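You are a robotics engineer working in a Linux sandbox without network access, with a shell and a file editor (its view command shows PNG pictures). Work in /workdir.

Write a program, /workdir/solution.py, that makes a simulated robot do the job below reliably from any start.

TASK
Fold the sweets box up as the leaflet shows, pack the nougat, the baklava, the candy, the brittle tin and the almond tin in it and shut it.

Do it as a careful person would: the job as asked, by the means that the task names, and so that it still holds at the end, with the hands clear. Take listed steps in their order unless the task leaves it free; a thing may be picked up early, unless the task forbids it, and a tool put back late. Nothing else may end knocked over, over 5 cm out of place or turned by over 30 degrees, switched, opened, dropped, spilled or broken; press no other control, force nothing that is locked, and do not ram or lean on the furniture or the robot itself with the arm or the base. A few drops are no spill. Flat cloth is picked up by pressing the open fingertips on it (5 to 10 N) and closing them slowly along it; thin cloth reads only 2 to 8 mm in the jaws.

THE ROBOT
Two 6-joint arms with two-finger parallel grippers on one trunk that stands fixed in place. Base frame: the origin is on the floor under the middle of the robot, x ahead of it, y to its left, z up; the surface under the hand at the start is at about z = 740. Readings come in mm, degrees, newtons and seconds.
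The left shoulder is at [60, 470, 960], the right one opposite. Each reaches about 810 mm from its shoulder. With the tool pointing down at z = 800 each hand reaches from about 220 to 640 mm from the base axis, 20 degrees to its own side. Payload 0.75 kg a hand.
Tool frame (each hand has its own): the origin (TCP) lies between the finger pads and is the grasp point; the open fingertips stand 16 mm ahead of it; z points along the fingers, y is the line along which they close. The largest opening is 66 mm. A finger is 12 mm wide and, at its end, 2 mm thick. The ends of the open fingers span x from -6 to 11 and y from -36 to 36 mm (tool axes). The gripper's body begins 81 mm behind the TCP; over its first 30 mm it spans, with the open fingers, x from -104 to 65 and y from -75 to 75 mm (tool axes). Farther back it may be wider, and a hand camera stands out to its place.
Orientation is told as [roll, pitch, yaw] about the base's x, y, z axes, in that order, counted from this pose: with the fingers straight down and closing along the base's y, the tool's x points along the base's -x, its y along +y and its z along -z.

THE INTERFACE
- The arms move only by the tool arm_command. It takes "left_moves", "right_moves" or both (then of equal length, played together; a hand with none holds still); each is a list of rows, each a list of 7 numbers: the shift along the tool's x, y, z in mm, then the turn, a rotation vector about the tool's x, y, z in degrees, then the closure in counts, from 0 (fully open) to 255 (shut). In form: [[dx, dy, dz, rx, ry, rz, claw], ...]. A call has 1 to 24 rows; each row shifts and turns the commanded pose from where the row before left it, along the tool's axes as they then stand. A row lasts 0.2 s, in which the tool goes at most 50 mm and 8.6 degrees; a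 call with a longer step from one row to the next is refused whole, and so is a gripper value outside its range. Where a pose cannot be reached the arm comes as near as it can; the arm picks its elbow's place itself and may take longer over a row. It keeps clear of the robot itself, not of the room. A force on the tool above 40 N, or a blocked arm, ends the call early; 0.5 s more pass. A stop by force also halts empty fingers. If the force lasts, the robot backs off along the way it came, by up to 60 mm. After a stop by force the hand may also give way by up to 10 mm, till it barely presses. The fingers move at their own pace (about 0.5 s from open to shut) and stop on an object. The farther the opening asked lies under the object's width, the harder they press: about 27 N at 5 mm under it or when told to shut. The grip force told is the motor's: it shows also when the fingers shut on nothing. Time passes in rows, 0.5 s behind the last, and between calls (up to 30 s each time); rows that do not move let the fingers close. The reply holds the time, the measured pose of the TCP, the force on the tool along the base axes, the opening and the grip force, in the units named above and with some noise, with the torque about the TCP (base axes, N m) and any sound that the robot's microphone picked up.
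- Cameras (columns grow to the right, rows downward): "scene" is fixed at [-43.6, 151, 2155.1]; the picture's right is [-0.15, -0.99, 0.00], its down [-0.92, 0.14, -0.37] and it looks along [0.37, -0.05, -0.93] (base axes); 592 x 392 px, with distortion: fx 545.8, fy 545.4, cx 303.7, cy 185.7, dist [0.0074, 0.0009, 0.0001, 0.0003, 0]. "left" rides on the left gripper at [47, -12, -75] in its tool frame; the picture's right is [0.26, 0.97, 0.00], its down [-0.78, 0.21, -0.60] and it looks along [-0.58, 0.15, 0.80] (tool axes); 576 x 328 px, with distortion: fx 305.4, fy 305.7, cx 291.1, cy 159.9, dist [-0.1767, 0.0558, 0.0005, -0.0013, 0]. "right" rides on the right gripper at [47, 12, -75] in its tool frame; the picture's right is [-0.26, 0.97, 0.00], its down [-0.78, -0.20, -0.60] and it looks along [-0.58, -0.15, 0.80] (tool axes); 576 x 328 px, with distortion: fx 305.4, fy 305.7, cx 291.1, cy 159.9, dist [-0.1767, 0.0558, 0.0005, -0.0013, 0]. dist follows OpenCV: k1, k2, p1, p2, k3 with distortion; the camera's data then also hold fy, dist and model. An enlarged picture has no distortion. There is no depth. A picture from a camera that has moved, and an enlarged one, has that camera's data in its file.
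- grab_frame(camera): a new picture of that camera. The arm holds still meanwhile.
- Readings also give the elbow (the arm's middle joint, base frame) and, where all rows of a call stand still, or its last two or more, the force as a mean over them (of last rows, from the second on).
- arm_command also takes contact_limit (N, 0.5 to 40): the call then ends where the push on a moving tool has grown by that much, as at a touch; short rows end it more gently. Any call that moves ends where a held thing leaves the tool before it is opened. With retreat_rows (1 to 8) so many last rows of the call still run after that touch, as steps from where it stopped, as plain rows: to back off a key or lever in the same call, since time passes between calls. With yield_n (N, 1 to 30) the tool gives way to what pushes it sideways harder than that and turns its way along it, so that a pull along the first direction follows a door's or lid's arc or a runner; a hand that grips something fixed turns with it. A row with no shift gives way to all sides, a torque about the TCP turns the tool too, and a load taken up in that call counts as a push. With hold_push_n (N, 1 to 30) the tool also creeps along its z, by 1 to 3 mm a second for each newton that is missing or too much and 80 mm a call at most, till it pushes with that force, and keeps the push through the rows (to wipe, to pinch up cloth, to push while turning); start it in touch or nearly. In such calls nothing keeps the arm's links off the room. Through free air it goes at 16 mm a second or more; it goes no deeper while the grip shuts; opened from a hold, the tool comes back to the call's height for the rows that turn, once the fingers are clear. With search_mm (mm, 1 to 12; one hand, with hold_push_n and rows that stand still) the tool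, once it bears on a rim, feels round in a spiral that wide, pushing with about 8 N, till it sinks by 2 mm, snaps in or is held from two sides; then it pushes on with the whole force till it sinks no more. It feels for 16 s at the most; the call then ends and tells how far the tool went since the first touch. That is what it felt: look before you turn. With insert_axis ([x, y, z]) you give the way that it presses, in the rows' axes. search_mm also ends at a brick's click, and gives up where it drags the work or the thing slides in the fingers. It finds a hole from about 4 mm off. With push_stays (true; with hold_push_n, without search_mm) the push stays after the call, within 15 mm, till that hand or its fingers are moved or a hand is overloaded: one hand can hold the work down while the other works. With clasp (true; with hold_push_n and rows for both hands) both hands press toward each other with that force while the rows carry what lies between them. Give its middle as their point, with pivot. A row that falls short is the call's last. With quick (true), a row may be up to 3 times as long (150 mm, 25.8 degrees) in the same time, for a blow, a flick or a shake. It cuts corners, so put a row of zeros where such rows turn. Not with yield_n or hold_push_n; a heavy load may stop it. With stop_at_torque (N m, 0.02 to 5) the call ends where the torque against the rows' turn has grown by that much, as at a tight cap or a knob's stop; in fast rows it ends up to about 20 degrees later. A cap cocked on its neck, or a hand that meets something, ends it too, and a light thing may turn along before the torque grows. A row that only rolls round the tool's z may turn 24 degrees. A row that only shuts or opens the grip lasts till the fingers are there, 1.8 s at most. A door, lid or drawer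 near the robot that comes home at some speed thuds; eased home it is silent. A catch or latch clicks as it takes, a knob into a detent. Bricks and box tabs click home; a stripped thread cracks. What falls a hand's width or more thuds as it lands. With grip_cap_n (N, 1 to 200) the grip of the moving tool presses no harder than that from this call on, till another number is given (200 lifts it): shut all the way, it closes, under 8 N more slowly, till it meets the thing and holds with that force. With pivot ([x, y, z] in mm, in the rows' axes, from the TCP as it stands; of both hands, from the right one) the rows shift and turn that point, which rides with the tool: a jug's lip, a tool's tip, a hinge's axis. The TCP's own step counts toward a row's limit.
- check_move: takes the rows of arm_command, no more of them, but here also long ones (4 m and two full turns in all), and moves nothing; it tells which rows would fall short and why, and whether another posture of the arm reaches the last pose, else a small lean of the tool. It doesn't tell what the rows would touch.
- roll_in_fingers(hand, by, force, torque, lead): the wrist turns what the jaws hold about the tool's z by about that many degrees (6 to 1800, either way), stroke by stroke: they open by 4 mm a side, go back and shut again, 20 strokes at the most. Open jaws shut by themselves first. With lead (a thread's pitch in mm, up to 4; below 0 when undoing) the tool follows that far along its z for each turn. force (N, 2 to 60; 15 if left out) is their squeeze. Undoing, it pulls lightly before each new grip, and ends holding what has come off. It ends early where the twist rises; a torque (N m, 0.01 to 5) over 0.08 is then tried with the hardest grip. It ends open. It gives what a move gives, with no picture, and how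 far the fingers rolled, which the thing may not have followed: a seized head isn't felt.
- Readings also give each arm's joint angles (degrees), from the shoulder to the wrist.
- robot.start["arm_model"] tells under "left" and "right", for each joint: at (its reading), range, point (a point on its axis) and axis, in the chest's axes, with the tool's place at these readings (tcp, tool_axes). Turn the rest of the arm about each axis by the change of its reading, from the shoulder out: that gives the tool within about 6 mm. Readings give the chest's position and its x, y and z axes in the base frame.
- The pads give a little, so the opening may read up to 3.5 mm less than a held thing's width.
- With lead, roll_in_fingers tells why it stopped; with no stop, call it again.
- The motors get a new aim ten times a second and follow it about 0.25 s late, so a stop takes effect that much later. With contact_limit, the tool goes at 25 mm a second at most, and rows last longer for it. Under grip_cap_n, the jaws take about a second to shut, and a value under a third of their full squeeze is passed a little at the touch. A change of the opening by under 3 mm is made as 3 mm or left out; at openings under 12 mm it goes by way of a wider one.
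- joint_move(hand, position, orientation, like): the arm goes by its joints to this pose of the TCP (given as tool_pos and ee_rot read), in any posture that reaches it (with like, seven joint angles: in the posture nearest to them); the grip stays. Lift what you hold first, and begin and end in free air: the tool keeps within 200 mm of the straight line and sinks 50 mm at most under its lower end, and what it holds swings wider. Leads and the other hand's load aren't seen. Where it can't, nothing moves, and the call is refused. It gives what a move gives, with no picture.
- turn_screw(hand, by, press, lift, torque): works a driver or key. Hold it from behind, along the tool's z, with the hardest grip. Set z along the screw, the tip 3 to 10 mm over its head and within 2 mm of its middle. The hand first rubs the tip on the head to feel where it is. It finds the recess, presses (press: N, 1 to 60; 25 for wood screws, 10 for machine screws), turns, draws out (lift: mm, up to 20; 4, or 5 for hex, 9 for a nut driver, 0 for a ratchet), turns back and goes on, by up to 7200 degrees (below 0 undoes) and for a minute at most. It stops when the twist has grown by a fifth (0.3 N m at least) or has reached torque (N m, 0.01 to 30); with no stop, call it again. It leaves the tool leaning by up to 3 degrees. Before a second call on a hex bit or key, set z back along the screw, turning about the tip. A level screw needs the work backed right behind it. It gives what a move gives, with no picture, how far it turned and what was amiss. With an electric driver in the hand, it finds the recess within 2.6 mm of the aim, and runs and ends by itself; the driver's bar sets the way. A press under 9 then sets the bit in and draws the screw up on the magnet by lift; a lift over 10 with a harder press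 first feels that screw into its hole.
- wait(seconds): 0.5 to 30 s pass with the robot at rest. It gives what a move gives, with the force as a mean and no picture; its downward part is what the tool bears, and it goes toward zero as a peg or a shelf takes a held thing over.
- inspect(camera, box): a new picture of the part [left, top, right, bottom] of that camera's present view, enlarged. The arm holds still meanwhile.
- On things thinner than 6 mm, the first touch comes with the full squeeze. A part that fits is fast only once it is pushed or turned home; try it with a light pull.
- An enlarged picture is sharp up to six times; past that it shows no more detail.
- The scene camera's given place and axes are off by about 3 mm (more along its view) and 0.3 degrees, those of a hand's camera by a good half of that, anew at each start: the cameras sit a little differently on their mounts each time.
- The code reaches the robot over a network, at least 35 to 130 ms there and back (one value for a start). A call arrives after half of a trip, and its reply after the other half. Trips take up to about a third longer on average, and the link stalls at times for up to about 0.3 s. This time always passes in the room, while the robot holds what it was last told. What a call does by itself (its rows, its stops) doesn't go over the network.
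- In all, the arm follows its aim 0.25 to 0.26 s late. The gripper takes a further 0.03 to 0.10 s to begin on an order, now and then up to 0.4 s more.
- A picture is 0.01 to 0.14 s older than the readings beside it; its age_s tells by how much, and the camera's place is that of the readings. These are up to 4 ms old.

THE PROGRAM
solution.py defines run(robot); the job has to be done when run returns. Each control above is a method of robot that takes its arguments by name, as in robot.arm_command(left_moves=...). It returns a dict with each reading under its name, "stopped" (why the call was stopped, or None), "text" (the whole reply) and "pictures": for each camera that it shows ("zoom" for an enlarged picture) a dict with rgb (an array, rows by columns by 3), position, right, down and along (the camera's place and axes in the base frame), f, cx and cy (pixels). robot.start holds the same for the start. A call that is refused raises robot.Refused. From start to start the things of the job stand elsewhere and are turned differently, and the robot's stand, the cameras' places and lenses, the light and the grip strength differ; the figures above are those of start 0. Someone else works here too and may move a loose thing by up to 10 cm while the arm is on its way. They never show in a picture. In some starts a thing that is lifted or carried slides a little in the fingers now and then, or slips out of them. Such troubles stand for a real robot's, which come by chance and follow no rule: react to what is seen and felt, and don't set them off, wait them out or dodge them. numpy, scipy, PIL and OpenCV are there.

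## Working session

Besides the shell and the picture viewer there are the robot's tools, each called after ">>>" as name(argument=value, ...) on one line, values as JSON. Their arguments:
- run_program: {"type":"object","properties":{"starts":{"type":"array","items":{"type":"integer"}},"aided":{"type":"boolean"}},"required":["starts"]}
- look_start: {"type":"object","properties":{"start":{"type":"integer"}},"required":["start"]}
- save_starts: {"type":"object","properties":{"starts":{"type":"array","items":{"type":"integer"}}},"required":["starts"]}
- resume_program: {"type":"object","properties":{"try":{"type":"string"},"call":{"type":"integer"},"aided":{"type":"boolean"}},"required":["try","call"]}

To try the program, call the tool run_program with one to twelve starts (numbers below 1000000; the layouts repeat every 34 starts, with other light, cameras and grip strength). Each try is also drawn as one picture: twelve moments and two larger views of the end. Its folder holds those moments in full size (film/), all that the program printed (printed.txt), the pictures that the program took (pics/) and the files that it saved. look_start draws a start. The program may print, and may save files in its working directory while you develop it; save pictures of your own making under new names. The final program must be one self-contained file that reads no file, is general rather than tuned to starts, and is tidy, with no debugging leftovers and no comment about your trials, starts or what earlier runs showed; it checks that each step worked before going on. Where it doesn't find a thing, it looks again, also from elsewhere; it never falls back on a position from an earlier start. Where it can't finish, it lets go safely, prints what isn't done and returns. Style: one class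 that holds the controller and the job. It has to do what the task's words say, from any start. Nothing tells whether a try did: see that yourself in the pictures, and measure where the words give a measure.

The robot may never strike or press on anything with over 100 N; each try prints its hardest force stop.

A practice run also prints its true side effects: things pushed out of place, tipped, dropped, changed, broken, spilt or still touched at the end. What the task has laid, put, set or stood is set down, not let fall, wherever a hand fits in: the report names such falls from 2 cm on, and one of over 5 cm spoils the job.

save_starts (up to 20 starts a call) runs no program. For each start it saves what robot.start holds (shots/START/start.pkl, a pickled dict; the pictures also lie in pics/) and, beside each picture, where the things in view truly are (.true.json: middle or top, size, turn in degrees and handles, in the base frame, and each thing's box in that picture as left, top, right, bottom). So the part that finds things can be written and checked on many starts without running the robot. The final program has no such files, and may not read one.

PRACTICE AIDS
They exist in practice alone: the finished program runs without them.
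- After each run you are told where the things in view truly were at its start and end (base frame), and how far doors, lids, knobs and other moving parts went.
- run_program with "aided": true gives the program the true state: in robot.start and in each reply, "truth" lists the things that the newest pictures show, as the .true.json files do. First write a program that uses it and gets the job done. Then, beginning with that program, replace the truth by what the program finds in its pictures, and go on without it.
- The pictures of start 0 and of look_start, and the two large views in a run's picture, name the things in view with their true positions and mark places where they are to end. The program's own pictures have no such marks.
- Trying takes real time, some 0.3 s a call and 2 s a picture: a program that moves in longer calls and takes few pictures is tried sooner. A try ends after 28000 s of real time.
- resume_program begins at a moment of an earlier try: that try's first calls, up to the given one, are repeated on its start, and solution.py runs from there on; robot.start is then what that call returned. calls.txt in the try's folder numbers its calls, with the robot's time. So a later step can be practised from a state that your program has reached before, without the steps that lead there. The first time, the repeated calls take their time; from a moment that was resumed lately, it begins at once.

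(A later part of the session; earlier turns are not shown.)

```bash
cd /workdir; cat dev/ctl.py
```

```text
class BoxFolder:
    """The controller of both arms and the job that it does."""

    def __init__(self, robot):
        self.robot = robot
        self.reply = robot.start
        self.command = {h: self.read_pose(h) for h in HANDS}
        self.claw = {h: 0 for h in HANDS}
        self.mount = {h: inverse(self.read_pose(h)) @ given_camera(robot.start["pictures"][h]) for h in HANDS}
        self.lenses = robot.start["pictures"]
        self.errors = {"left": np.zeros(18), "right": np.zeros(18), "scene": np.zeros(6)}
        self.bias = {h: np.zeros(6) for h in HANDS}
        self.goal = {h: self.pose(h) for h in HANDS}
        self.push = {h: np.zeros(3) for h in HANDS}
        self.adrift, self.heard = True, ""
        self.troubles, self.random = 0, np.random.default_rng(0)
        self.place = np.zeros(3)
        self.folds = {name: 0.0 for name in PANELS}
        self.sweets, self.views = {}, []
        self.white = dict.fromkeys(self.lenses, (190.0, 183.0, 170.0))
        self.near_edge, self.far_edge = 320.0, 612.0
        self.edges = cut_edges(5)

    # ------------------------------------------------------------------ the arms

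    def call(self, control, **arguments):
        reply = getattr(self.robot, control)(**arguments)
        if "left_tool_pos" in reply:
            self.reply = reply
        self.heard += str(reply.get("heard") or "")
        return reply

    def read_pose(self, hand):
        R = Rotation.from_euler("xyz", self.reply[hand + "_ee_rot"], degrees=True).as_matrix()
        return frame(R @ DOWN, self.reply[hand + "_tool_pos"])

    def motors(self, hand):
        return arm_angles(hand, self.read_pose(hand))

    def stand(self, hand, errors):
        """How the arm's foot truly stands against its drawing."""
        R = spin(errors[9:12])
        return frame(R, SHOULDER[hand] - R @ SHOULDER[hand] + errors[6:9])

    def tcp_at(self, hand, q, errors):
        return self.stand(hand, errors) @ arm_chain(hand, q + errors[:6])[0]

    def pose(self, hand):
        """True pose of the point between the fingertips."""
        return self.tcp_at(hand, self.motors(hand), self.errors[hand]) @ frame(p=TIP)

    def solve(self, hand, M):
        """Motor angles that truly put the point between the fingertips at M."""
        errors = self.errors[hand]
        return arm_angles(hand, inverse(self.stand(hand, errors)) @ M @ frame(p=-TIP)) - errors[:6]

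    def margin(self, hand, M):
        """Degrees that the nearest joint has left to its limit at M."""
        q = self.solve(hand, M)
        return min((q - JOINT_LOW).min(), (JOINT_HIGH - q).min())

    def aim_for(self, hand, q, sense, force):
        """Commanded pose under which the soft joints come to q while the fingertips push with force."""
        weight, load = joint_loads(hand, q, force)
        return arm_chain(hand, q - SAG * weight + PLAY * sense + load / SERVO + self.bias[hand])[0]

    def rows_along(self, hand, path):
        """Rows for a path of (true pose, opening, force), with sag and friction made up for."""
        command, rows = self.command[hand], []
        q_before = self.solve(hand, self.goal[hand]) if np.any(path[0][2]) else self.motors(hand)
        sense = np.zeros(6)
        for M, opening, force in path:
            q = self.solve(hand, M)
            step = q - q_before
            if (q < JOINT_LOW - 4).any() or (q > JOINT_HIGH + 2).any() or abs(step).max() > 90:
                raise Failed(f"the {hand} hand cannot reach where it has to go")
            sense = np.where(abs(step) > 1e-6, np.clip(step / 0.05, -1, 1), sense)
            target = self.aim_for(hand, q, sense, force)
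            D = inverse(command) @ target
            shift, rotation = D[:3, 3], spin_of(D[:3, :3])
            part = min(1.0, 49.5 / (np.linalg.norm(shift) + 1e-9), 8.55 / (np.linalg.norm(rotation) + 1e-9))
            rows.append([*(part * shift).tolist(), *(part * rotation).tolist(), round(255 * (1 - opening / OPEN))])
            command, q_before = command @ frame(spin(part * rotation), part * shift), q
        return rows

    def follow(self, grip=None, **paths):
        """Play the hands' paths together; a stop because the card gave way between the fingers is passed over."""
        length = max(map(len, paths.values()))
        paths = {h: path + path[-1:] * (length - len(path)) for h, path in paths.items()}
        rows = {h: self.rows_along(h, path) for h, path in paths.items()}
        for first in range(0, length, 24):
            part = {h: rows[h][first:first + 24] for h in rows}
            reply = self.call("arm_command", **{h + "_moves": part[h] for h in part},
                              **({"grip_cap_n": grip} if grip else {}))
            self.claw.update({h: part[h][-1][6] for h in part})
            if reply["stopped"] or "out of reach" in reply["text"]:
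                staying = {h: [(self.goal[h], self.opening(h), self.push[h])] * 2 for h in HANDS}
                self.adrift = True
                for h in HANDS if "now the measured one" in reply["text"] else part:
                    self.command[h] = self.aim_for(h, self.motors(h), np.zeros(6), (0, 0, 0))
                    self.goal[h], self.push[h] = self.pose(h), np.zeros(3)
                slip = re.search(r"row (\d+).*left the tool", reply["stopped"] or "")
                if not slip:
                    raise Failed(reply["stopped"] or "a pose is out of reach")
                print('  resumed', self.ncall)  #dev
                done = min(first + int(slip[1]), length - 1)
                return self.follow(**{**staying, **{h: path[done:] for h, path in paths.items()}})
            for h in part:
                for row in part[h]:
                    self.command[h] = self.command[h] @ frame(spin(row[3:6]), row[:3])
        for h, path in paths.items():
            self.goal[h], self.push[h] = path[-1][0], np.array(path[-1][2], float)

    def width(self, hand):
        return self.reply[hand + "_gripper_width"]

    def opening(self, hand):
        return OPEN * (1 - self.claw[hand] / 255)

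    def line(self, hand, poses, step=20.0, opening=None, force=(0, 0, 0), start=None):
        """A path through the poses in straight pieces, in rows of at most step mm."""
        path, A = [], self.goal[hand] if start is None else start
        opening = self.opening(hand) if opening is None else opening
        for B in poses:
            D = inverse(A) @ B
            count = int(max(np.linalg.norm(D[:3, 3]) / step, np.linalg.norm(spin_of(D[:3, :3])) / min(7, step))) + 1
            path += [(blend(A, B, (i + 1) / count), opening, force) for i in range(count)]
            A = B
        return path

    def move(self, hand, *poses, rest=0, grip=None, **how):
        path = self.line(hand, poses or [self.goal[hand]], **how)
        self.follow(grip, **{hand: path + path[-1:] * rest})

    def settle(self, hand, within=1.0, tries=3):
        """Work off what friction has left of the error, in free air."""
        for _ in range(tries):
            if np.linalg.norm(self.pose(hand)[:3, 3] - self.goal[hand][:3, 3]) < within:
                return
            miss = self.solve(hand, self.goal[hand]) - self.motors(hand)
            self.follow(**{hand: [(self.goal[hand], self.opening(hand), (0, 0, 0))]})
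            left = self.solve(hand, self.goal[hand]) - self.motors(hand)
            self.bias[hand] += np.clip(0.7 * left, -0.3, 0.3) * (abs(miss) > 0.03)

    def swing(self, hand, M, opening, height, start=None):
        """A path to M by the joints, with the fingertips at a height over the table except at its two ends."""
        A, path, floor = self.goal[hand] if start is None else start, [], TABLE + height
        ends = [frame(p=UP * max(0, floor - X[2, 3])) @ X for X in (A, M)]
        q0, q1 = (self.solve(hand, X) for X in ends)
        poses = []
        for t in np.linspace(0, 1, 61):
            X = self.tcp_at(hand, q0 + t * (q1 - q0), self.errors[hand]) @ frame(p=TIP)
            poses.append(frame(p=UP * max(0, floor - X[2, 3])) @ X)
        poses = [A] + poses + [M]
        steps = [inverse(X) @ Y for X, Y in zip(poses, poses[1:])]
        cost = np.r_[0, np.cumsum([1e-6 + max(np.linalg.norm(D[:3, 3]) / 36, np.linalg.norm(spin_of(D[:3, :3])) / 7.5)
                                   for D in steps])]
        for s in np.linspace(0, cost[-1], int(cost[-1]) + 2)[1:]:
            i = min(np.searchsorted(cost, s) - 1, len(steps) - 1)
            X = blend(poses[i], poses[i + 1], (s - cost[i]) / (cost[i + 1] - cost[i]))
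            path.append((X, opening, (0, 0, 0)))
        return path

    def ways(self, hand, M, opening, lowest):
        """Paths to M: straight swings at rising heights, then detours by an upright pose nearer the trunk."""
        for height in range(lowest, 320, 45):
            yield self.swing(hand, M, opening, height)
        q0, q1 = self.solve(hand, self.goal[hand]), self.solve(hand, M)
        for height, x, t in product((240, 170, 290), (420, 340), (1, 0.5, 0)):
            X = arm_chain(hand, q0 + t * (q1 - q0))[0]
            via = frame(axes(-UP, X[:3, 1]), (x, X[1, 3], TABLE + height))
            yield (self.swing(hand, via, opening, height if t == 1 else lowest)
                   + self.swing(hand, M, opening, height if t == 0 else lowest, via))

    def route(self, hand, M, opening, lowest=90, load=None):
        """The first way to M that clears the box and the other hand, with the room that it leaves."""
        things, other = self.standing(self.folds) + self.lying(load), self.balls(OTHER[hand])
        best, enough = (-np.inf, None), 16
        for path in self.ways(hand, M, opening, lowest):
            if min(self.margin(hand, X) for X, _, _ in path) < -2:
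                continue
            balls = [hand_balls(hand, X, max(opening, self.width(hand)), load) for X, _, _ in path[:-1] or path]
            room = min(min(self.room(b, things), room_between(b, other) - 10) for b in balls)
            if room > best[0] + 2:
                best = (room, path)
            enough -= 0.5
            if best[0] > enough:
                break
        if best[1] is None:
            raise Failed(f"the {hand} hand has no way to where it has to go")
        return best

    def travel(self, hand, M, opening, **how):
        room, path = self.route(hand, M, opening, **how)
        if room < 5: print('tight route', hand, round(room, 1))  #dev
        self.follow(**{hand: path})

    def balls(self, hand):
        return hand_balls(hand, self.pose(hand), self.width(hand))

    def back_off(self, M, distance):
        return frame(p=distance * unit(UP - M[:3, 2])) @ M

    def anchor(self):
        """Make the commanded poses known by small moves to poses given outright."""
        for hand in HANDS:
            M = frame(p=10 * UP) @ self.read_pose(hand)
            angles = Rotation.from_matrix(M[:3, :3] @ DOWN).as_euler("xyz", degrees=True)
            self.call("joint_move", hand=hand, position=M[:3, 3].tolist(), orientation=angles.tolist(),
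                      like=self.reply[hand + "_joint angles"])
            self.command[hand], self.goal[hand] = M, self.pose(hand)
        self.adrift = False

    def lookout(self, hand, aside=False):
        """Where a hand waits with its camera on the box: near the trunk, or out at its side."""
        target = np.clip(carry(self.box(), (0, 45, 0)), (400, -60, 0), (430, 60, np.inf))
        if aside:
            return self.viewpoint(hand, target, 490, lean(-112 * SIDE[hand], 22), 0.05)
        return self.viewpoint(hand, target, 440, lean(-70 * SIDE[hand], 6), -0.09)

    def step_aside(self):
        """Take both hands out to their sides."""
        paths = {h: self.swing(h, self.lookout(h, True), OPEN, 150) for h in HANDS}
        self.follow(**{h: path + path[-1:] for h, path in paths.items()})

    def spread_arms(self):
        self.follow(**{h: self.swing(h, frame(lean(-45 * SIDE[h], 0), (320, 370 * SIDE[h], 960)), OPEN, 0)
                       for h in HANDS})

    def withdraw(self):
        """Let go of whatever the hands touch and draw them back."""
        for hand in sorted(HANDS, key=lambda h: np.linalg.norm(self.push[h])):
            for _ in range(3):
                M = self.pose(hand)
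                if M[2, 3] > TABLE + 150 and not self.push[hand].any():
                    break
                try:
                    self.goal[hand], self.push[hand] = M, np.zeros(3)
                    self.move(hand, opening=min(OPEN, self.width(hand) + 30), grip=200, rest=2)
                    self.move(hand, M @ frame(p=(0, 0, -30)), self.back_off(M, 75), step=12)
                    break
                except Failed:
                    continue

    def stand_by(self):
        """Bring both hands to their lookouts."""
        routes = {h: self.route(h, self.lookout(h), OPEN)[0] for h in HANDS}
        for hand in sorted(HANDS, key=lambda h: -routes[h]):
            if np.linalg.norm((inverse(self.lookout(hand)) @ self.goal[hand] - np.eye(4)) * (90, 90, 90, 1)) > 25:
                self.travel(hand, self.back_off(self.lookout(hand), 10), self.opening(hand))
                self.move(hand, self.lookout(hand), opening=OPEN, grip=200, rest=1)
        if self.adrift:
            self.anchor()

    # ------------------------------------------------------------------ the cameras

    def view_of(self, name, picture):
        """A picture with the motor angles under which it was taken."""
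        view = dict(picture, name=name, rgb=np.asarray(picture["rgb"]), given=given_camera(picture))
        if name in HANDS:
            view["q"] = arm_angles(name, view["given"] @ inverse(self.mount[name]))
        colour = cv2.GaussianBlur(view["rgb"].astype(np.float32), (0, 0), 0.7)
        view["red"], view["blue"] = colour[..., 0], colour[..., 2]
        return view

    def look(self, name, box=None):
        if box is None:
            return self.view_of(name, self.call("grab_frame", camera=name)["pictures"][name])
        return self.view_of(name, self.call("inspect", camera=name, box=box)["pictures"]["zoom"])

    def camera(self, view, errors=None):
        """True pose of the camera of a view."""
        name = view["name"]
        errors = self.errors[name] if errors is None else errors
        seat = view["given"] if name == "scene" else self.tcp_at(name, view["q"], errors) @ self.mount[name]
        return seat @ frame(spin(errors[-3:]), errors[-6:-3])

    def box(self):
        return on_table(self.place)

    @staticmethod
    def card_and_table(view):
        """How much each pixel looks like pale card, and like the brown table."""
        ratio = view["blue"] / (view["red"] + 1)
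        return (np.clip((ratio - 0.58) * 8, 0, 1) * np.clip((view["red"] - 60) / 40, 0, 1),
                np.clip((0.68 - ratio) * 8, 0, 1) * np.clip((view["red"] - 30) / 25, 0, 1))

    def flat_edges(self):
        B = self.box()
        return carry(B, [e[1] for e in self.edges]), np.array([e[2] for e in self.edges]) @ B[:3, :3].T

    def find_rim(self, view, camera, points, normals, reach):
        """Where card meets table near the projected points: which were found, their pixels and normals."""
        pixels, seen = project(view, camera, points)
        tangent = project(view, camera, points + np.cross(normals, UP))[0] - pixels
        across = tangent[:, ::-1] * [-1, 1] / (np.linalg.norm(tangent, axis=1, keepdims=True) + 1e-9)
        across *= np.sign((across * (project(view, camera, points + normals)[0] - pixels)).sum(1))[:, None]
        offsets = np.arange(-reach - 3, reach + 3.1, 0.5)
        line = pixels[:, None] + offsets[:, None] * across[:, None]
        blue, red = sample(view["blue"], line), sample(view["red"], line)
        drop = blue[:, 4:-8] - blue[:, 8:-4]
        likely = (red[:, 12:] > 35) & (blue[:, 12:] < 0.72 * red[:, 12:]) & (blue[:, :-12] > 0.66 * red[:, :-12])
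        i, k = np.arange(len(points)), (drop * likely)[:, 1:-1].argmax(1) + 1
        a, b, c = drop[i, k - 1], drop[i, k], drop[i, k + 1]
        offset = offsets[6:-6][k] + 0.5 * np.clip(0.5 * (a - c) / np.minimum(a - 2 * b + c, -1e-3), -1, 1)
        found = seen & likely[i, k] & (b > 0.15 * blue[i, k])
        return found, (pixels + offset[:, None] * across)[found], across[found]

    def match_blank(self, view, spread):
        """Pixels of the flat blank's rim in a view whose camera may be turned by up to spread degrees."""
        points, normals = self.flat_edges()
        camera = self.camera(view)
        card, table = (cv2.GaussianBlur(m, (0, 0), 2) for m in self.card_and_table(view))
        pivot, grid = camera @ frame(p=(0, 0, 60)), np.linspace(-spread, spread, 2 * int(spread) + 1)

        def score(C):
            (inner, seen), (outer, _) = project(view, C, points - 4 * normals), project(view, C, points + 4 * normals)
            return (sample(card, inner) * sample(table, outer) * seen).sum()

        camera = max((pivot @ frame(spin((a, b, c))) @ inverse(pivot) @ camera
                      for a in grid for b in grid for c in grid[::2]), key=score)
        for reach in (12, 8, 5, 3, 3):
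            found, pixels, across = self.find_rim(view, camera, points, normals, reach)
            if found.sum() < 25:
                return None

            def misfit(x):
                at = project(view, camera @ frame(spin(x[3:]), x[:3]), points[found])[0]
                return np.r_[((at - pixels) * across).sum(1), x[:3] / 30, x[3:] / 5]

            fit = least_squares(misfit, np.zeros(6), loss="cauchy", f_scale=reach / 6)
            camera = camera @ frame(spin(fit.x[3:]), fit.x[:3])
        close = abs(fit.fun[:-6]) < 1.2
        if close.sum() < max(25, 0.6 * len(close)):
            return None
        return view, np.flatnonzero(found)[close], pixels[close], across[close]

    def adjust(self, matches):
        """Fit the blank's place and the errors of arms and cameras to all matched views."""
        arm = np.r_[1.0, 0.7, 0.7, 3, 1, 2.5, 3, 3, 3, 0.5, 0.5, 0.2, 1, 1, 2.5, 0.2, 0.2, 0.2]
        scale = np.r_[arm, arm, 3, 3, 5, 0.3, 0.3, 0.3, 300, 300, 300]
        place, rim = self.place.copy(), np.array([e[1] for e in self.edges])

        def unpack(x):
            x = x * scale
            return {"left": x[:18], "right": x[18:36], "scene": x[36:42]}, place + x[42:]

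        def misfit(x):
            errors, at = unpack(x)
            parts = [x]
            for view, index, pixels, across in matches:
                seen = project(view, self.camera(view, errors[view["name"]]), carry(on_table(at), rim[index]))[0]
                parts.append(((seen - pixels) * across).sum(1) / 1.5)
            return np.concatenate(parts)

        start = np.r_[self.errors["left"], self.errors["right"], self.errors["scene"], 0, 0, 0] / scale
        fit = least_squares(misfit, start, x_scale="jac", max_nfev=15)
        self.errors, self.place = unpack(fit.x)
        return 1.5 * np.sqrt(np.mean(fit.fun[len(start):] ** 2))

    def search_blank(self, views):
        """The blank's place from views of the table: the best match of its rim and its face."""
        cell = 4.0
        xs, ys = np.arange(-150, 1000, cell), np.arange(-600, 600, cell)
        ground = np.stack([*np.meshgrid(xs, ys, indexing="ij"), np.full((len(xs), len(ys)), TABLE + CARD)], -1)
        card, table = np.zeros((2,) + ground.shape[:2], np.float32)
        for view in views:
            pixels, seen = project(view, self.camera(view), ground)
            weight = seen * (1.0 if view["name"] == "scene" else 0.35)
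            for total, mask in zip((card, table), self.card_and_table(view)):
                total += sample(mask, pixels) * weight
        rim = np.array([e[1][:2] + 8 * e[2][:2] for e in self.edges])
        best, half = (-np.inf, None), 90
        for yaw in range(-180, 180, 3):
            R = turn(2, yaw)[:2, :2]
            face, ring = np.zeros((2, 2 * half + 1, 2 * half + 1), np.float32)
            for panel in PANELS.values():
                cv2.fillPoly(face, [np.int32(np.round(np.array(panel[3]) @ R.T / cell + half))[:, ::-1]], 1.0)
            for i, j in np.int32(np.round(rim @ R.T / cell + half)):
                cv2.circle(ring, (int(j), int(i)), 2, 1.0, -1)
            ring *= 1 - face
            score = (cv2.matchTemplate(card - 1.5 * table, face / face.sum(), cv2.TM_CCORR)
                     + cv2.matchTemplate(table - 0.5 * card, ring / ring.sum(), cv2.TM_CCORR))
            i, j = np.unravel_index(score.argmax(), score.shape)
            best = max(best, (score[i, j], (xs[i + half], ys[j + half], yaw)))
        return np.array(best[1], float), best[0]

    def viewpoint(self, hand, target, distance, R, aside=0.0):
        """Pose of the fingertips with orientation R from which the camera faces target."""
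        mount = self.mount[hand]
        at = target - R @ mount[:3, :3] @ unit((aside * SIDE[hand], -0.1, 1)) * distance
        return frame(R, at - R @ (mount[:3, 3] - TIP))

    def survey_poses(self, hand, count=6):
        """Poses that see much of the blank's rim and differ widely in every joint."""
        points, _ = self.flat_edges()
        picture = self.lenses[hand]
        free = cv2.erode(np.uint8(self.finger_mask(hand) == 0), np.ones((9, 9), np.uint8)).astype(np.float32)
        random, options = np.random.default_rng(0), []
        for _ in range(1500):
            R = lean(-60 * SIDE[hand] + random.uniform(-90, 90), random.uniform(0, 35), random.uniform(-180, 180))
            target = carry(self.box(), (random.uniform(-100, 100), random.uniform(-150, 280), 0))
            M = self.viewpoint(hand, target, random.uniform(220, 340), R)
            x, y, z = M[:3, 3]
            if z < TABLE + 75 or not 290 < x < 500 or y * SIDE[hand] < -60 or self.margin(hand, M) < 12:
                continue
            pixels, seen = project(picture, M @ frame(p=-TIP) @ self.mount[hand], points)
            options.append(((sample(free, pixels) * seen).sum(), self.solve(hand, M), M))
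        options = sorted(options, key=lambda o: -o[0])[:max(count, len(options) // 2)]
        chosen, scale = options[:1], np.array([15, 12, 20, 20, 20, 110])
        while len(chosen) < min(count, len(options)):
            chosen.append(max(options, key=lambda o: o[0] * min(np.linalg.norm((o[1] - c[1]) / scale) for c in chosen)))
        return [c[2] for c in sorted(chosen, key=lambda c: -c[1][5])]

    def finger_mask(self, hand):
        """Where the open fingers stand in a hand's picture."""
        return np.uint8(np.asarray(self.lenses[hand]["rgb"]).max(2) < 70)

    def calibrate(self):
        """Find the blank, then learn from views of it how arms and cameras truly stand."""
        views = [self.view_of(name, picture) for name, picture in self.lenses.items()]
        self.anchor()
        self.spread_arms()
        views.append(self.look("scene"))
        self.place, score = self.search_blank(views)
        print("blank", self.place, score)  #dev
        matches = [m for m in [self.match_blank(views[-1], 0)] if m]
        if matches:
            self.adjust(matches)
        for hand in HANDS:
            for M in self.survey_poses(hand):
                path = self.swing(hand, M, OPEN, 75)
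                self.follow(**{hand: path + path[-1:] * 2})
                known = sum(m[0]["name"] == hand for m in matches)
                views.append(self.look(hand))
                match = self.match_blank(views[-1], 6 if known < 2 else 2)
                if match:
                    matches.append(match)
                    misfit = self.adjust(matches)
            self.spread_arms()
        print("calibrated", [m[0]["name"][0] for m in matches], round(misfit, 2), self.place)  #dev
        self.measure_table(views)
        self.balance(views)
        views = [self.prepare(view) for view in views]
        for name in reversed(SWEETS):
            self.search(name, views)

    def measure_table(self, views):
        """Map the bare table top, and find its near edge and how far it is clear beyond the blank."""
        bare = np.zeros(GROUND.shape[:2], np.uint8)
        for view in views:
            pixels, seen = project(view, self.camera(view), GROUND)
            bare |= seen & (sample(self.card_and_table(view)[1], pixels) > 0.8)
        for panel in PANELS.values():
            outline = carry(self.box(), np.c_[panel[3], np.zeros(len(panel[3]))])[:, :2] + (0, 750)
            cv2.fillPoly(bare, [np.int32(outline[:, ::-1] / GRID[1] + 0.5)], 2)
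        self.bare = cv2.morphologyEx(np.uint8(bare > 0), cv2.MORPH_CLOSE, np.ones((3, 3), np.uint8))
        beside = abs(GRID - 750) < 450
        top = ((bare == 1)[:, beside].sum(1) / (bare != 2)[:, beside].sum(1)) > 0.4
        clear = self.bare[:, abs(GRID - 740) < 200].mean(1) > 0.95
        middle = int(self.place[0] / GRID[1])
        self.near_edge = min(GRID[np.flatnonzero(~top[:middle])[-1] + 1], self.place[0] - 120)
        self.far_edge = max(GRID[middle + np.flatnonzero(~clear[middle:])[0]] - 5, self.place[0] + 140, 610)
        print("table", self.near_edge, self.far_edge); cv2.imwrite('bare.png', bare[::-1, ::-1] * 120)  #dev
```

```bash
cd /workdir; cat dev/see.py
```

```text
    # ------------------------------------------------------------------ watching the box

    def close_up(self, name, points):
        """An enlarged picture of the part of a camera's view that holds the points."""
        picture = self.lenses[name]
        if name == "scene":
            camera = given_camera(picture)
        else:
            camera = self.pose(name) @ frame(p=-TIP) @ self.mount[name]
        size = np.array(picture["rgb"].shape[1::-1], float)
        pixels = np.clip(project(picture, camera, points)[0], 0, size)
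        half = size / 2 * np.clip(((np.ptp(pixels, axis=0) + 24) / size).max(), 1 / 5, 0.98)
        middle = np.clip((pixels.min(0) + pixels.max(0)) / 2, half, size - half)
        return self.look(name, np.r_[middle - half, middle + half].astype(int).tolist())

    def corners(self, folds):
        return np.vstack([carry(self.box() @ F, np.c_[PANELS[name][3], np.zeros(len(PANELS[name][3]))])
                          for name, F in panel_frames(folds).items()])

    def balance(self, views):
        """Learn from views of the flat blank what colour the card has in each camera."""
        face = carry(self.box(), [(x, y, CARD) for x in range(-60, 61, 20) for y in range(-180, 321, 20)])
        for name in self.white:
            colours = np.vstack([view["rgb"][tuple(np.int32(pixels[seen]).T[::-1])] for view in views
                                 if view["name"] == name for pixels, seen in [project(view, self.camera(view), face)]])
            colours = colours[(colours[:, 2] > 0.7 * colours[:, 0]) & (colours[:, 0] > 100)]
            if len(colours) > 20:
                self.white[name] = np.percentile(colours, 60, axis=0)

    def prepare(self, view):
        """Add to a view its camera, its colours against those of the card, and where fingers hide the scene."""
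        colour = cv2.GaussianBlur(view["rgb"].astype(np.float32), (0, 0), 0.6) + 1
        view["camera"] = self.camera(view)
        colour /= self.white[view["name"]]
        red, green, blue = np.moveaxis(colour, 2, 0)
        dark = np.uint8((colour.max(2) < 0.36) & (blue > 0.8 * red))
        hidden = cv2.dilate(cv2.erode(dark, np.ones((6, 6), np.uint8)), np.ones((13, 13), np.uint8))
        card = np.clip(np.minimum(green / red - 0.77, 1.2 - green / red) / 0.1, 0, 1)
        view.update(tone=colour @ np.float32((0.1, 0.4, 0.5)), card=card * np.clip((green - 0.12) / 0.15, 0, 1),
                    clear=1.0 - hidden, hsv=cv2.cvtColor(colour, cv2.COLOR_RGB2HSV))
        return view

    @staticmethod
    def shown(view, frames):
        """The edges that a view should show: their points on the blank, pixels, directions off the card, weights."""
        eye, R = view["camera"][:3, 3], frames[OWNER, :3, :3]
        side = np.sign(((eye - frames[:, :3, 3]) * frames[:, :3, 2]).sum(1))[:, None]
        faces, lift = frames[:, :3, 2] * side, UP * CARD / 2 * side[OWNER]
        points = placed(frames, slice(None), POINTS + UP * CARD / 2)
        ray = (points - eye) / np.linalg.norm(points - eye, axis=1, keepdims=True)
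        out = np.einsum("nij,nj->ni", R, NORMALS)
        along = np.cross(R[:, :, 2], out)
        aside = np.cross(along, ray) * -side[OWNER]
        aside /= np.linalg.norm(aside, axis=1, keepdims=True)
        behind, panel = first_hit(frames, eye, points + 3.5 * aside)
        steep, cut_face = -(faces[OWNER] * ray).sum(1), CUT * np.clip(-3 * (faces[OWNER] * aside).sum(1) - 0.6, 0, 1)
        flush = ((faces[panel] * faces[OWNER]).sum(1) > 0.9) & (behind * steep < 6)
        bare, over_card = np.isinf(behind), np.isfinite(behind) & (behind > 3) & ~flush
        weight = np.r_[(bare + 0.7 * over_card) * np.clip(8 * steep - 0.4, 0, 1), 0.7 * over_card * cut_face]
        keep = np.flatnonzero(weight > 0)
        index, sense = keep % len(OWNER), np.where(keep < len(OWNER), 1, -1)[:, None]
        local = POINTS[index] + UP * CARD / 2 + lift[index] * sense
        points = placed(frames, index, local)
        (pixels, ahead), (seen, _) = project(view, view["camera"], np.stack([points, points + along[index]]))
        across = (ahead - pixels)[:, ::-1] * (-1, 1) * side[OWNER[index]] * sense
        length = np.linalg.norm(across, axis=1) + 1e-9
        return [part[seen] for part in (index, local, pixels, across / length[:, None], weight[keep] * length)]

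    @staticmethod
    def edginess(view, pixels, across, span):
        """How sharply card ends at the pixels, and whether they are in plain sight."""
        def read(key, steps):
            at = np.float32(pixels + steps * span * across).reshape(-1, len(across), 2)
            return cv2.remap(view[key], at, None, cv2.INTER_LINEAR, borderMode=cv2.BORDER_REPLICATE)

        far_in, inner, outer, far_out = (read("tone", k) for k in (-3, -1, 1, 3))
        drop = inner - outer
        slope = np.minimum(abs(far_in - inner), abs(outer - far_out))
        strength = (np.maximum(drop, -0.5 * drop) - slope) / (0.4 + 0.6 * np.maximum(inner, outer))
        return np.maximum(strength, 0) * read("card", -1.5), read("clear", 0)

    def likeness(self, views, folds):
        """For each panel, how well it explains the views at these angles, and how much of it they should show."""
        frames, total = frames_at(self.place, folds), np.zeros((2, len(PANELS)))
        for view in views:
            index, _, pixels, across, weight = self.shown(view, frames)
            if len(index):
                strength, clear = (part[0] for part in self.edginess(view, pixels, across, 1.5))
                total += [np.bincount(OWNER[index], weight * clear * k, len(PANELS)) for k in (np.tanh(strength / 0.2), 1)]
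        return total

    def shift_box(self, views, reach, step, turns):
        """Search round the box's place for where its edges fit best."""
        grid, best = np.arange(-reach, reach + 0.1, step), (-np.inf, None)
        shifts = np.array([(x, y, 0) for x, y in product(grid, grid)])
        for angle in turns:
            place, score = self.place + (0, 0, angle), -np.linalg.norm(shifts, axis=1) / 20
            frames = frames_at(place, self.folds)
            for view in views:
                index, local, _, across, weight = (part[::2] for part in self.shown(view, frames))
                if len(index):
                    pixels, seen = project(view, view["camera"], placed(frames, index, local) + shifts[:, None])
                    strength, clear = self.edginess(view, pixels, across, max(1.5, 0.55 * step))
                    score = score + (weight * clear * seen * (np.tanh(strength / 0.3) - 0.2)).sum(1)
            best = max(best, (score.max(), place + shifts[score.argmax()]), key=lambda b: b[0])
        self.place = best[1]

    def try_angles(self, views, options):
        """Take the best of the options, each a change to the angles of some panels."""
        def merit(option):
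            found, expected = self.likeness(views, {**self.folds, **option}).sum(1)
            return found - 0.35 * expected - min(12, sum(abs(a - self.folds[n]) for n, a in option.items()) / 2)

        self.folds.update(max([{}] + options, key=merit))

    def locked(self):
        return self.folds["front"] > 84 and self.folds["rim"] + self.folds["inner"] > 165

    def loose(self):
        """The panels whose angles are open: all but those that the locked front wall holds."""
        return [name for name in list(PANELS)[1:] if name == "front" or not (name in LOCKED and self.locked())]

    def refine(self, views, reach):
        """Fit place and angles to the edges within reach pixels."""
        names = [name for name in self.loose() if self.folds[name] or self.folds[PANELS[name][0]]]
        offsets, matches = np.arange(-reach, reach + 0.1, 0.5), []
        for view in views:
            index, local, pixels, across, weight = self.shown(view, frames_at(self.place, self.folds))
            if len(index):
                strength, clear = self.edginess(view, pixels + offsets[:, None, None] * across, across, 1.0)
                likely = strength * np.exp(-(offsets / reach) ** 2 / 2)[:, None]
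                i, k = np.arange(len(index)), likely[1:-1].argmax(0) + 1
                a, b, c = strength[k - 1, i], strength[k, i], strength[k + 1, i]
                at = offsets[k] + 0.5 * np.clip(0.5 * (a - c) / np.minimum(a - 2 * b + c, -1e-4), -1, 1)
                weight *= clear.min(0) * np.clip((b - 0.04) / 0.2, 0, 1) * (b >= np.maximum(a, c))
                matches.append((view, index, local, pixels + at[:, None] * across, across, np.sqrt(weight)))
        start = np.r_[self.place, [self.folds[name] for name in names], np.zeros(3 * len(matches))]
        scale = np.r_[10, 10, 5, np.full(len(names), 1.0), np.tile((0.04, 0.04, 0.1), len(matches))]

        def misfit(x):
            parts, frames = [(x - start) / scale], frames_at(x[:3], {**self.folds, **dict(zip(names, x[3:]))})
            for match, (*tilt, bloom) in zip(matches, x[3 + len(names):].reshape(-1, 3)):
                view, index, local, pixels, across, weight = match
                seen = project(view, view["camera"] @ frame(spin((*tilt, 0))), placed(frames, index, local))[0]
                miss = ((seen - pixels) * across).sum(1) + bloom
                parts.append(weight * miss / (1 + (3 * miss / reach) ** 2) ** 0.35)
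            return np.concatenate(parts)

        x = least_squares(misfit, start, x_scale=scale, max_nfev=6).x
        self.place, self.folds = x[:3], {**self.folds, **dict(zip(names, x[3:]))}

    def options(self, name):
        """The angles at which a panel, with those that hang on it, may be found."""
        if name == "front":
            return [{"front": a, "rim": b / 8, "inner": b} for a in range(0, 96, 4) for b in range(0, 130, 4)]
        if name == "back":
            return [{"back": a, "lid": b - a} for a in range(0, 100, 4) for b in np.arange(a - 9, a + 100, 1.5)]
        if name[0] == "side" and self.folds["front ear", name[1]] < 15:
            return [{name: a, ("front ear", name[1]): b, ("back ear", name[1]): b}
                    for a in range(0, 112, 2) for b in (0, -12, -24)]
        if name == "inner" and self.folds["front"] > 20:
            return [{"rim": a, "inner": b} for a in range(0, 96, 8) for b in range(0, 140, 4)]
        return [{name: a} for a in range(-64 * ("ear" in name[0]), 126, 2)]

    def track(self, views, moved):
        """Bring place and angles up to date with the views; tells the share of the outline that fits."""
        self.shift_box(views, 6, 1.5, np.arange(-2, 2.1, 0.5))
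        for name in set(moved) & set(self.loose()):
            self.try_angles(views, self.options(name))
        for reach in (5, 3):
            self.refine(views, reach)
        for number, name in enumerate(PANELS):
            found, expected = self.likeness(views, self.folds)[:, number]
            if name in self.loose() and name != "rim" and found < 0.55 * expected - 5:
                self.try_angles(views, self.options(name) if name != "lid" else self.options("back"))
        for reach in (4, 2.5):
            self.refine(views, reach)
        found, expected = self.likeness(views, self.folds).sum(1)
        return found / (expected + 1)

    def observe(self, moved=()):
        """Look at the box from four sides, and bring its place, its angles and the sweets' places up to date."""
        points, views, before = np.r_[self.corners(self.folds), self.corners({})], [], self.place
        packed = [name for name, place in self.sweets.items() if self.in_box(place)]
        for go in (self.stand_by, self.step_aside):
            go()
            views += [self.prepare(self.close_up(hand, points)) for hand in HANDS]
        self.views = views  #dev
        self.locate(views, moved)
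        for name, last in self.sweets.items():
            place, miss = self.sight(views, name, 140)
            if miss < 1.9 and np.linalg.norm((place - last)[:2]) > 20:
                self.sweets[name] = place
            elif name in packed:
                self.sweets[name] = self.carried(last, before, self.place)

    def locate(self, views, moved):
        place, folds = self.place, self.folds
        for reach, step, turns in ((15, 2.5, range(-5, 6)), (130, 6, range(-44, 45, 4))):
            self.place, self.folds = place, dict(folds)
            self.shift_box(views, reach, step, turns)
            share = self.track(views, moved)
            print(f'  share {share:.2f}')  #dev
            if share > 0.45:
                return
        raise Failed("the box cannot be made out")
```

```bash
cd /workdir; sed -n 1,270p dev/job.py
```

```text
    # ------------------------------------------------------------------ planning

    def whim(self):
        """A random share of a choice's worth, so that what has failed is tried in another way."""
        return self.random.normal(0, min(3, self.troubles))

    def standing(self, folds, skip=()):
        """The panels that are off the table, as blocks (map from the base frame, low corner, high corner)."""
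        found = []
        for name, F in panel_frames(folds).items():
            outline = np.array(PANELS[name][3], float)
            if name not in skip and carry(F, np.c_[outline, 0 * outline[:, 0]])[:, 2].max() > 4:
                found.append((inverse(self.box() @ F), np.r_[outline.min(0), 0], np.r_[outline.max(0), CARD]))
        return found

    def lying(self, skip=None):
        """The sweets as blocks."""
        return [(inverse(on_table(place)), size * (-0.5, -0.5, 0), size * (0.5, 0.5, 1) + CARD * UP)
                for name, place in self.sweets.items() if name != skip for size in [np.array(SWEETS[name].size)]]

    def room(self, balls, blocks, touching=()):
        """Least gap from a hand to table, trunk, easel and blocks; the fingers may touch the last named."""
        centre, radius, depth = balls[:, :3], balls[:, 3], balls[:, 4]
        x, z = centre[:, 0], centre[:, 2]
        weight = np.maximum(1, 70 / (depth + 20))
        gaps = [(z - radius - TABLE - CARD)[depth > 40], trunk_gap(balls) + 10,
                (np.maximum(self.far_edge + 0.2 * (z - TABLE) - x, abs(centre[:, 1]) - 300) - radius)[depth > 70]]
        for group, part in ((blocks, depth > 0), (touching, depth > 70)):
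            for F, low, high in group:
                p = carry(F, centre)
                gaps.append(((np.linalg.norm(p - np.clip(p, low, high), axis=1) - radius) * weight)[part])
        return min(gap.min() for gap in gaps)

    def slack(self, hand, poses, forces=(0, 0, 0)):
        """How far the joints keep from their limits, and the arm from the trunk, while the fingertips push."""
        q = np.array([self.solve(hand, M) for M in poses])
        if abs(np.diff(q, axis=0, prepend=q[:1])).max() > 100 or (q > JOINT_HIGH).any() or (q < JOINT_LOW).any():
            return -1.0
        if np.any(forces):
            forces = np.broadcast_to(forces, (len(q), 3))
            q = np.r_[q, q + [joint_loads(hand, *pair)[1] / SERVO for pair in zip(q, forces)]]
        low, high = (q - JOINT_LOW) * (1, 1, 1, 1, 0.4, 0.5), (JOINT_HIGH - q) * (1, 1, 1, 1, 1, 0.5)
        tips = [arm_chain(hand, a)[0] @ frame(p=TIP) for a in q]
        near = [hand_balls(hand, M, OPEN) for M in tips if M[0, 3] < 380]
        return min(low.min(), high.min(), *(trunk_gap(balls)[0] / 2 for balls in near))

    @staticmethod
    def tips_at(point, R):
        """Pose with orientation R whose fingertips' lower edge is at a point."""
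        return frame(R, point) @ frame(p=(4.5 * np.sign(R[2, 0]) * (abs(R[2, 0]) > 0.1), 0, 0))

    def tips_on(self, spot, R):
        return self.tips_at(carry(self.box(), spot), R)

    def holds(self, hand, spots, scenes, force, rolls=(0, 180)):
        """Ways to press the fingertips on one of the spots, as (room, worth, pose, opening, balls), best first."""
        found = []
        for (spot, worth), heading, tilt, roll in product(spots, range(-110, 31, 20), (0, 15, 25, 35, 45), rolls):
            M = self.tips_on(spot, lean(heading * SIDE[hand], tilt, roll))
            slack = self.slack(hand, [M], force)
            if slack > 2 and self.margin(hand, self.back_off(M, 65)) > 2:
                for opening in (OPEN, 40) if spot[2] == CARD else (0,):
                    balls = hand_balls(hand, M, opening)
                    room = min(self.room(balls[balls[:, 4] > 15], scene) for scene in scenes)
                    balls = np.r_[balls, hand_balls(hand, self.back_off(M, 65), opening)[2 * len(FINGER):]]
                    found.append((min(slack * 2, room, 18), worth - tilt / 15 + opening / 15, M, opening, balls))
        return sorted(found, key=lambda o: -o[0] - o[1])

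    @staticmethod
    def pair(works, holds):
        """The way to work and the way to hold that suit each other best, as (merit, room, work, hold)."""
        best = (-np.inf, -np.inf, None, None)
        for work, hold in product(works, holds):
            if min(work[0], hold[0]) + work[1] + hold[1] > best[0]:
                room = min(work[0], hold[0], room_between(work[-1], hold[-1]) - 10)
                best = max(best, (room + work[1] + hold[1], room, work, hold), key=lambda b: b[0])
        return best

    def plan(self, courses, marks, spots, moving, hidden=()):
        """Choose among (hand, worth, course) and among the spots where the other hand may hold the card."""
        family = set(moving) | {n for n in PANELS if PANELS[n][0] in moving}
        others, choices = self.standing(self.folds, family | set(hidden)) + self.lying(), []
        own = [self.standing({**self.folds, **courses[0][2](u).folds}, set(PANELS) - family) for u in marks]
        for hand in sorted({c[0] for c in courses}):
            works = []
            for _, worth, course in (c for c in courses if c[0] == hand):
                steps = [course(u) for u in marks]
                slack = self.slack(hand, [s.pose for s in steps], [1.5 * s.force for s in steps])
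                above = self.back_off(steps[0].pose, 120)
                if slack > 2 and self.margin(hand, above) > 2:
                    balls = [hand_balls(hand, step.pose, step.opening) for step in steps]
                    room = min(self.room(b, others, o) for b, o in zip(balls, own))
                    balls.append(hand_balls(hand, above, steps[0].opening)[2 * len(FINGER):])
                    works.append((min(2 * slack, room, 18), worth + self.whim(), hand, course, np.vstack(balls)))
            holds = self.holds(OTHER[hand], spots, [others + o for o in own], -21 * UP)
            choices.append(self.pair(sorted(works, key=lambda o: -o[0] - o[1]), holds))
        _, room, work, hold = max(choices, key=lambda c: c[0])
        if room < -2:
            raise Failed(f"there is no room for both hands at the {title(moving[0])}")
        print('plan', title(moving[0]), round(room, 1), np.round(work[:2], 1), work[2], work[3](marks[0]).pose[:3, 2], np.round(hold[:2], 1), carry(inverse(self.box()), hold[2][:3, 3]), hold[2][:3, 2], hold[3])  #dev
        return work[2], work[3], hold[2], hold[3]

    # ------------------------------------------------------------------ working on the card

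    def press_down(self, hand, M, opening, force):
        """Put the fingertips on the card and keep them pressed."""
        self.travel(hand, self.back_off(M, 65), opening)
        self.move(hand, frame(p=6 * UP) @ M, step=12)
        self.bear_down(hand, M, opening, force)

    def bear_down(self, hand, M, opening, force):
        """From just above M, feel for the card and press on it with a force."""
        push = np.r_[force, 0][:4]
        self.settle(hand)
        self.follow(**{hand: self.line(hand, [M], step=3) + [(M, opening, (0, 0, -6, push[3]))]})
        self.goal[hand] = M = self.pose(hand)
        self.follow(**{hand: [(M, opening, push * (k, k, k, 1)) for k in (0.6, 0.85, 1)]})
        self.say('press', hand)
        short = -push[2] - self.reply[hand + "_contact_force"][2]
        if abs(short) > 3:
            self.follow(**{hand: [(M, opening, push - (0, 0, np.clip(0.8 * short, -6, 3), 0))]})

    def let_up(self, hand):
        M = self.goal[hand]
        path = [(M, self.opening(hand), self.push[hand] * k) for k in (0.6, 0.3, 0)]
        self.follow(**{hand: path + self.line(hand, [frame(p=8 * UP) @ M, self.back_off(M, 70)], step=15)})

    def play(self, hand, steps, gain=1.0, grip=None):
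        path = [(s.pose, s.opening, (*(gain * s.force), s.finger * s.opening / 2)) for s in steps]
        self.follow(grip, **{hand: path})

    def engage(self, hand, step, hold, spread, opening=0):
        """Hold the card down with the other hand and bring the working one to its first step."""
        push = unit(step.force * (1, 1, 0))
        wide = frame(p=-push * (3 if opening else 7)) @ step.pose
        self.travel(hand, self.back_off(wide, 120), max(opening, step.opening))
        self.press_down(OTHER[hand], hold, spread, -2 * push - 21 * UP)
        self.move(hand, self.back_off(wide, 55 if opening else 25), step=20)
        self.move(hand, wide, step=8)
        self.settle(hand, 1.5)
        self.move(hand, step.pose, step=4, opening=step.opening)

    def steer(self, hand, course, start, goal, stride=12, short=1, stop=np.inf):
        """Push along a course, by as much force as it takes to keep up; tells how far it got, and the gain."""
        marks = np.arange(start, goal + 20.0)
        track = np.array([carry(s.pose, (0, s.finger * s.opening / 2, 0)) for s in map(course, marks)])
        at, gain, finger = start, 1.0, course(start).finger
        for _ in range(40):
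            aim = min(goal + 1, at + stride)
            self.play(hand, [course((at + aim) / 2), course(aim)], gain)
            miss = np.linalg.norm(track - carry(self.pose(hand), (0, finger * self.width(hand) / 2, 0)), axis=1)
            at = marks[miss.argmin()]
            gain = max(0.4, gain + 0.04 * (aim - at))
            self.say(f'aim {aim:.0f} got {at:.0f} off {miss.min():.1f} gain {gain:.2f}', hand)
            if at >= goal - short or gain > (1.5 if at > stop else 2.6) or miss.min() > 9:
                break
        self.rep(f'got {at:.0f} off {miss.min():.1f} gain {gain:.2f}', hand)
        return at, gain

    def ease(self, hand, course, at, gain):
        """Let a bent panel spring back gently, and take both hands off."""
        rest = 0.65 * (at - 17)
        self.folds.update(course(rest + 5).folds)
        self.follow(**{hand: [(s.pose, s.opening, (*(max(0, 0.7 * gain * (u - rest) / (at - rest)) * s.force), 0))
                              for u in np.linspace(at, rest - 6, 10) for s in [course(u)]]})
        self.say('eased', hand)
        self.move(hand, opening=min(OPEN, self.opening(hand) + 12))
        self.move(hand, self.goal[hand] @ frame(p=(0, 0, -45)), self.back_off(self.goal[hand], 85), step=15)
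        self.let_up(OTHER[hand])

    def tow(self, hand, places):
        """Poses of a hand whose fingertips stay on one spot of the card while it passes through the places."""
        things = self.lying() + self.standing(self.folds)

        def track(option, chosen=places):
            return [self.tips_at(carry(on_table(p), (*option[:2], CARD)), lean(*option[2:])) for p in chosen]

        def merit(option):
            poses = track(option, places[[0, -1]])
            slack = self.slack(hand, poses, -11 * UP)
            room = self.room(hand_balls(hand, poses[0], 40), things) if slack > 0 else -99
            return min(2 * slack, room, 14) - option[3] / 2 - abs(option[0]) / 30 + abs(option[1] - 75) / 30

        front = (-85, -55) if self.folds["front ear", 1] < 20 else (-25, -10)
        spots = front if hand == self.front_hand() else (205, 235)
        return track(max(product((-50, -20, 0, 20, 50), spots, SIDE[hand] * np.arange(-120, 1, 30), (0, 5, 15, 30),
                                 (0, 180)), key=merit))

    def drag(self, goal):
        """Slide the box to a place, with fingertips pressed on its floor and, while that lies flat, on its lid."""
        places = np.linspace(self.place, goal, int(max(abs(goal - self.place) * (1, 1, 2.5)) / 5) + 2)
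        hands = HANDS if self.folds["back"] + self.folds["lid"] < 10 else [self.front_hand()]
        tracks = {hand: self.tow(hand, places) for hand in hands}
        print('tow', *[(carry(inverse(self.box()), t[0][:3, 3]), t[0][:3, 2]) for t in tracks.values()])  #dev
        for hand in hands:
            self.travel(hand, self.back_off(tracks[hand][0], 65), 40)
        self.follow(**{h: self.line(h, [frame(p=10 * UP) @ tracks[h][0]], step=12) for h in hands})
        self.follow(**{h: self.line(h, tracks[h][:1], step=4) + [(tracks[h][0], 40, -10 * UP)] * 2 for h in hands})
        pull = {h: 4 * unit(tracks[h][-1][:3, 3] - tracks[h][0][:3, 3]) - 10 * UP for h in hands}
        self.follow(**{h: [(M, 40, pull[h]) for M in tracks[h][1:]] for h in hands})
        for h in hands: self.rep('dragged', h)  #dev
        self.place = np.array(goal, float)
        self.follow(**{h: [(self.pose(h), 40, -k * UP) for k in (8, 4)]
                       + [(frame(p=z * UP) @ self.pose(h), 40, (0, 0, 0)) for z in (5, 20, 45, 70)] for h in hands})

    def crease(self, name, along):
        """Frame of a crease on the table: x runs out over the flat panel, y along the crease."""
        _, point, axis, _ = PANELS[name]
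        axis = np.r_[axis, 0.0]
        return self.box() @ frame(np.c_[np.cross(UP, axis), -axis, UP], np.r_[point, 0] + along * abs(axis))

    @staticmethod
    def pinch_pose(C, tilt, finger, x, z, angle, width):
        """Pose with the inner fingertip at x, z by a crease, rolled inward by angle."""
        R = turn(1, -angle) @ turn(0, tilt) @ axes(-UP, (finger, 0, 0))
        return C @ frame(R, (x, 0, z + 4.5 * abs(sin(tilt)))) @ frame(p=(0, finger * width / 2, 0))

    def pinch(self, name, height, middle, trim, roll=42, press=21, inset=4):
        """Start a fold: one fingertip pins the crease, the other takes the edge, and the hand rolls inward."""
        width = height * cos(self.folds[name]) + inset
        level, wide = trim - np.degrees(np.arctan2(2.6, width)), width + 5
        blocks = self.standing(self.folds, [name] + [n for n in PANELS if PANELS[n][0] == name]) + self.lying()
        other = {h: self.balls(OTHER[h]) for h in HANDS}

        def merit(option):
            hand, along, tilt, finger = option
            poses = [self.pinch_pose(self.crease(name, middle + along), tilt, finger, -inset, z, a, width)
                     for z, a in ((60, 0), (CARD, 0), (CARD, roll / 2), (CARD, roll))]
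            slack = self.slack(hand, poses, -press * UP)
            balls = [hand_balls(hand, M, wide) for M in poses] if slack > 0 else []
            room = min([min(self.room(b, blocks), room_between(b, other[hand])) for b in balls] or [-99])
            return min(2 * slack, room, 16) - abs(tilt) / 4 - abs(along) / 15 + slack / 20

        best = max(product(HANDS, (-25, 0, 25), range(-30, 31, 10), (1, -1)), key=lambda o: merit(o) + self.whim())
        if merit(best) < -8:
            raise Failed(f"there is no room to pinch the {title(name)}")
        print('pinch', title(name), best, round(merit(best), 1))  #dev
        hand, along, tilt, finger = best
        C = self.crease(name, middle + along)
        pose = partial(self.pinch_pose, C, tilt, finger)
        self.travel(hand, pose(-inset, 25, level, wide), wide)
        self.move(hand, pose(-inset, 9, level, wide), step=8)
        self.bear_down(hand, pose(-inset, CARD, level, wide), wide, (0, 0, -press, -0.4 * finger * width))
        x, _, z = carry(inverse(C) @ self.pose(hand), (0, -finger * wide / 2, 0)) - 4.5 * abs(sin(tilt)) * UP
        self.rep(f'down x {x:.1f}', hand)
        force = self.push[hand][2] * UP - 5 * C[:3, 0]
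        self.move(hand, pose(x, z, level, width), force=(*force, -finger * width / 2), opening=height - 12, grip=16, rest=4)
        width = self.width(hand)
        x = carry(inverse(C) @ self.pose(hand), (0, -finger * width / 2, 0))[0]
        self.rep(f'shut x {x:.1f} z {z:.1f} p {-force[2]:.0f} g {self.reply[hand+"_finger_force"]}', hand)
        if width < height * cos(self.folds[name]) - 4:
            raise Failed(f"the fingers slid on the {title(name)}")
        self.goal[hand] = pose(x, z, level, width)
        force += UP * np.clip(np.linalg.norm(self.reply[hand + "_contact_force"]) - 26, 0, 5)
        self.move(hand, pose(x, z, level + roll, width), force=(*force, -finger * width / 2), step=6, rest=1)
        self.rep(f'roll {np.degrees(np.arccos(-self.pose(hand)[2,2])):.1f}', hand)
        if self.width(hand) > height - 9:
            self.call("wait", seconds=7)
            self.folds[name] = 25.0
        x = carry(inverse(C) @ self.pose(hand), (0, -finger * self.width(hand) / 2, 0))[0]
        self.move(hand, force=(0, 0, -press / 3, -finger * width / 2), rest=1)
        self.move(hand, pose(x, z, level + roll - 7, OPEN), force=(0, 0, -press / 3, -finger * OPEN / 2),
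                  opening=OPEN, rest=1)
        self.move(hand, *(pose(x - 2, z + up, level + roll / 3, OPEN) for up in (6, 60)), grip=200)

    @staticmethod
    def bend_step(name, height, C, out, tilt, finger, angle):
        """One finger's inner face behind a panel that stands at angle."""
        along, normal = np.array([cos(angle), 0, sin(angle)]), np.array([sin(angle), 0, -cos(angle)])
```

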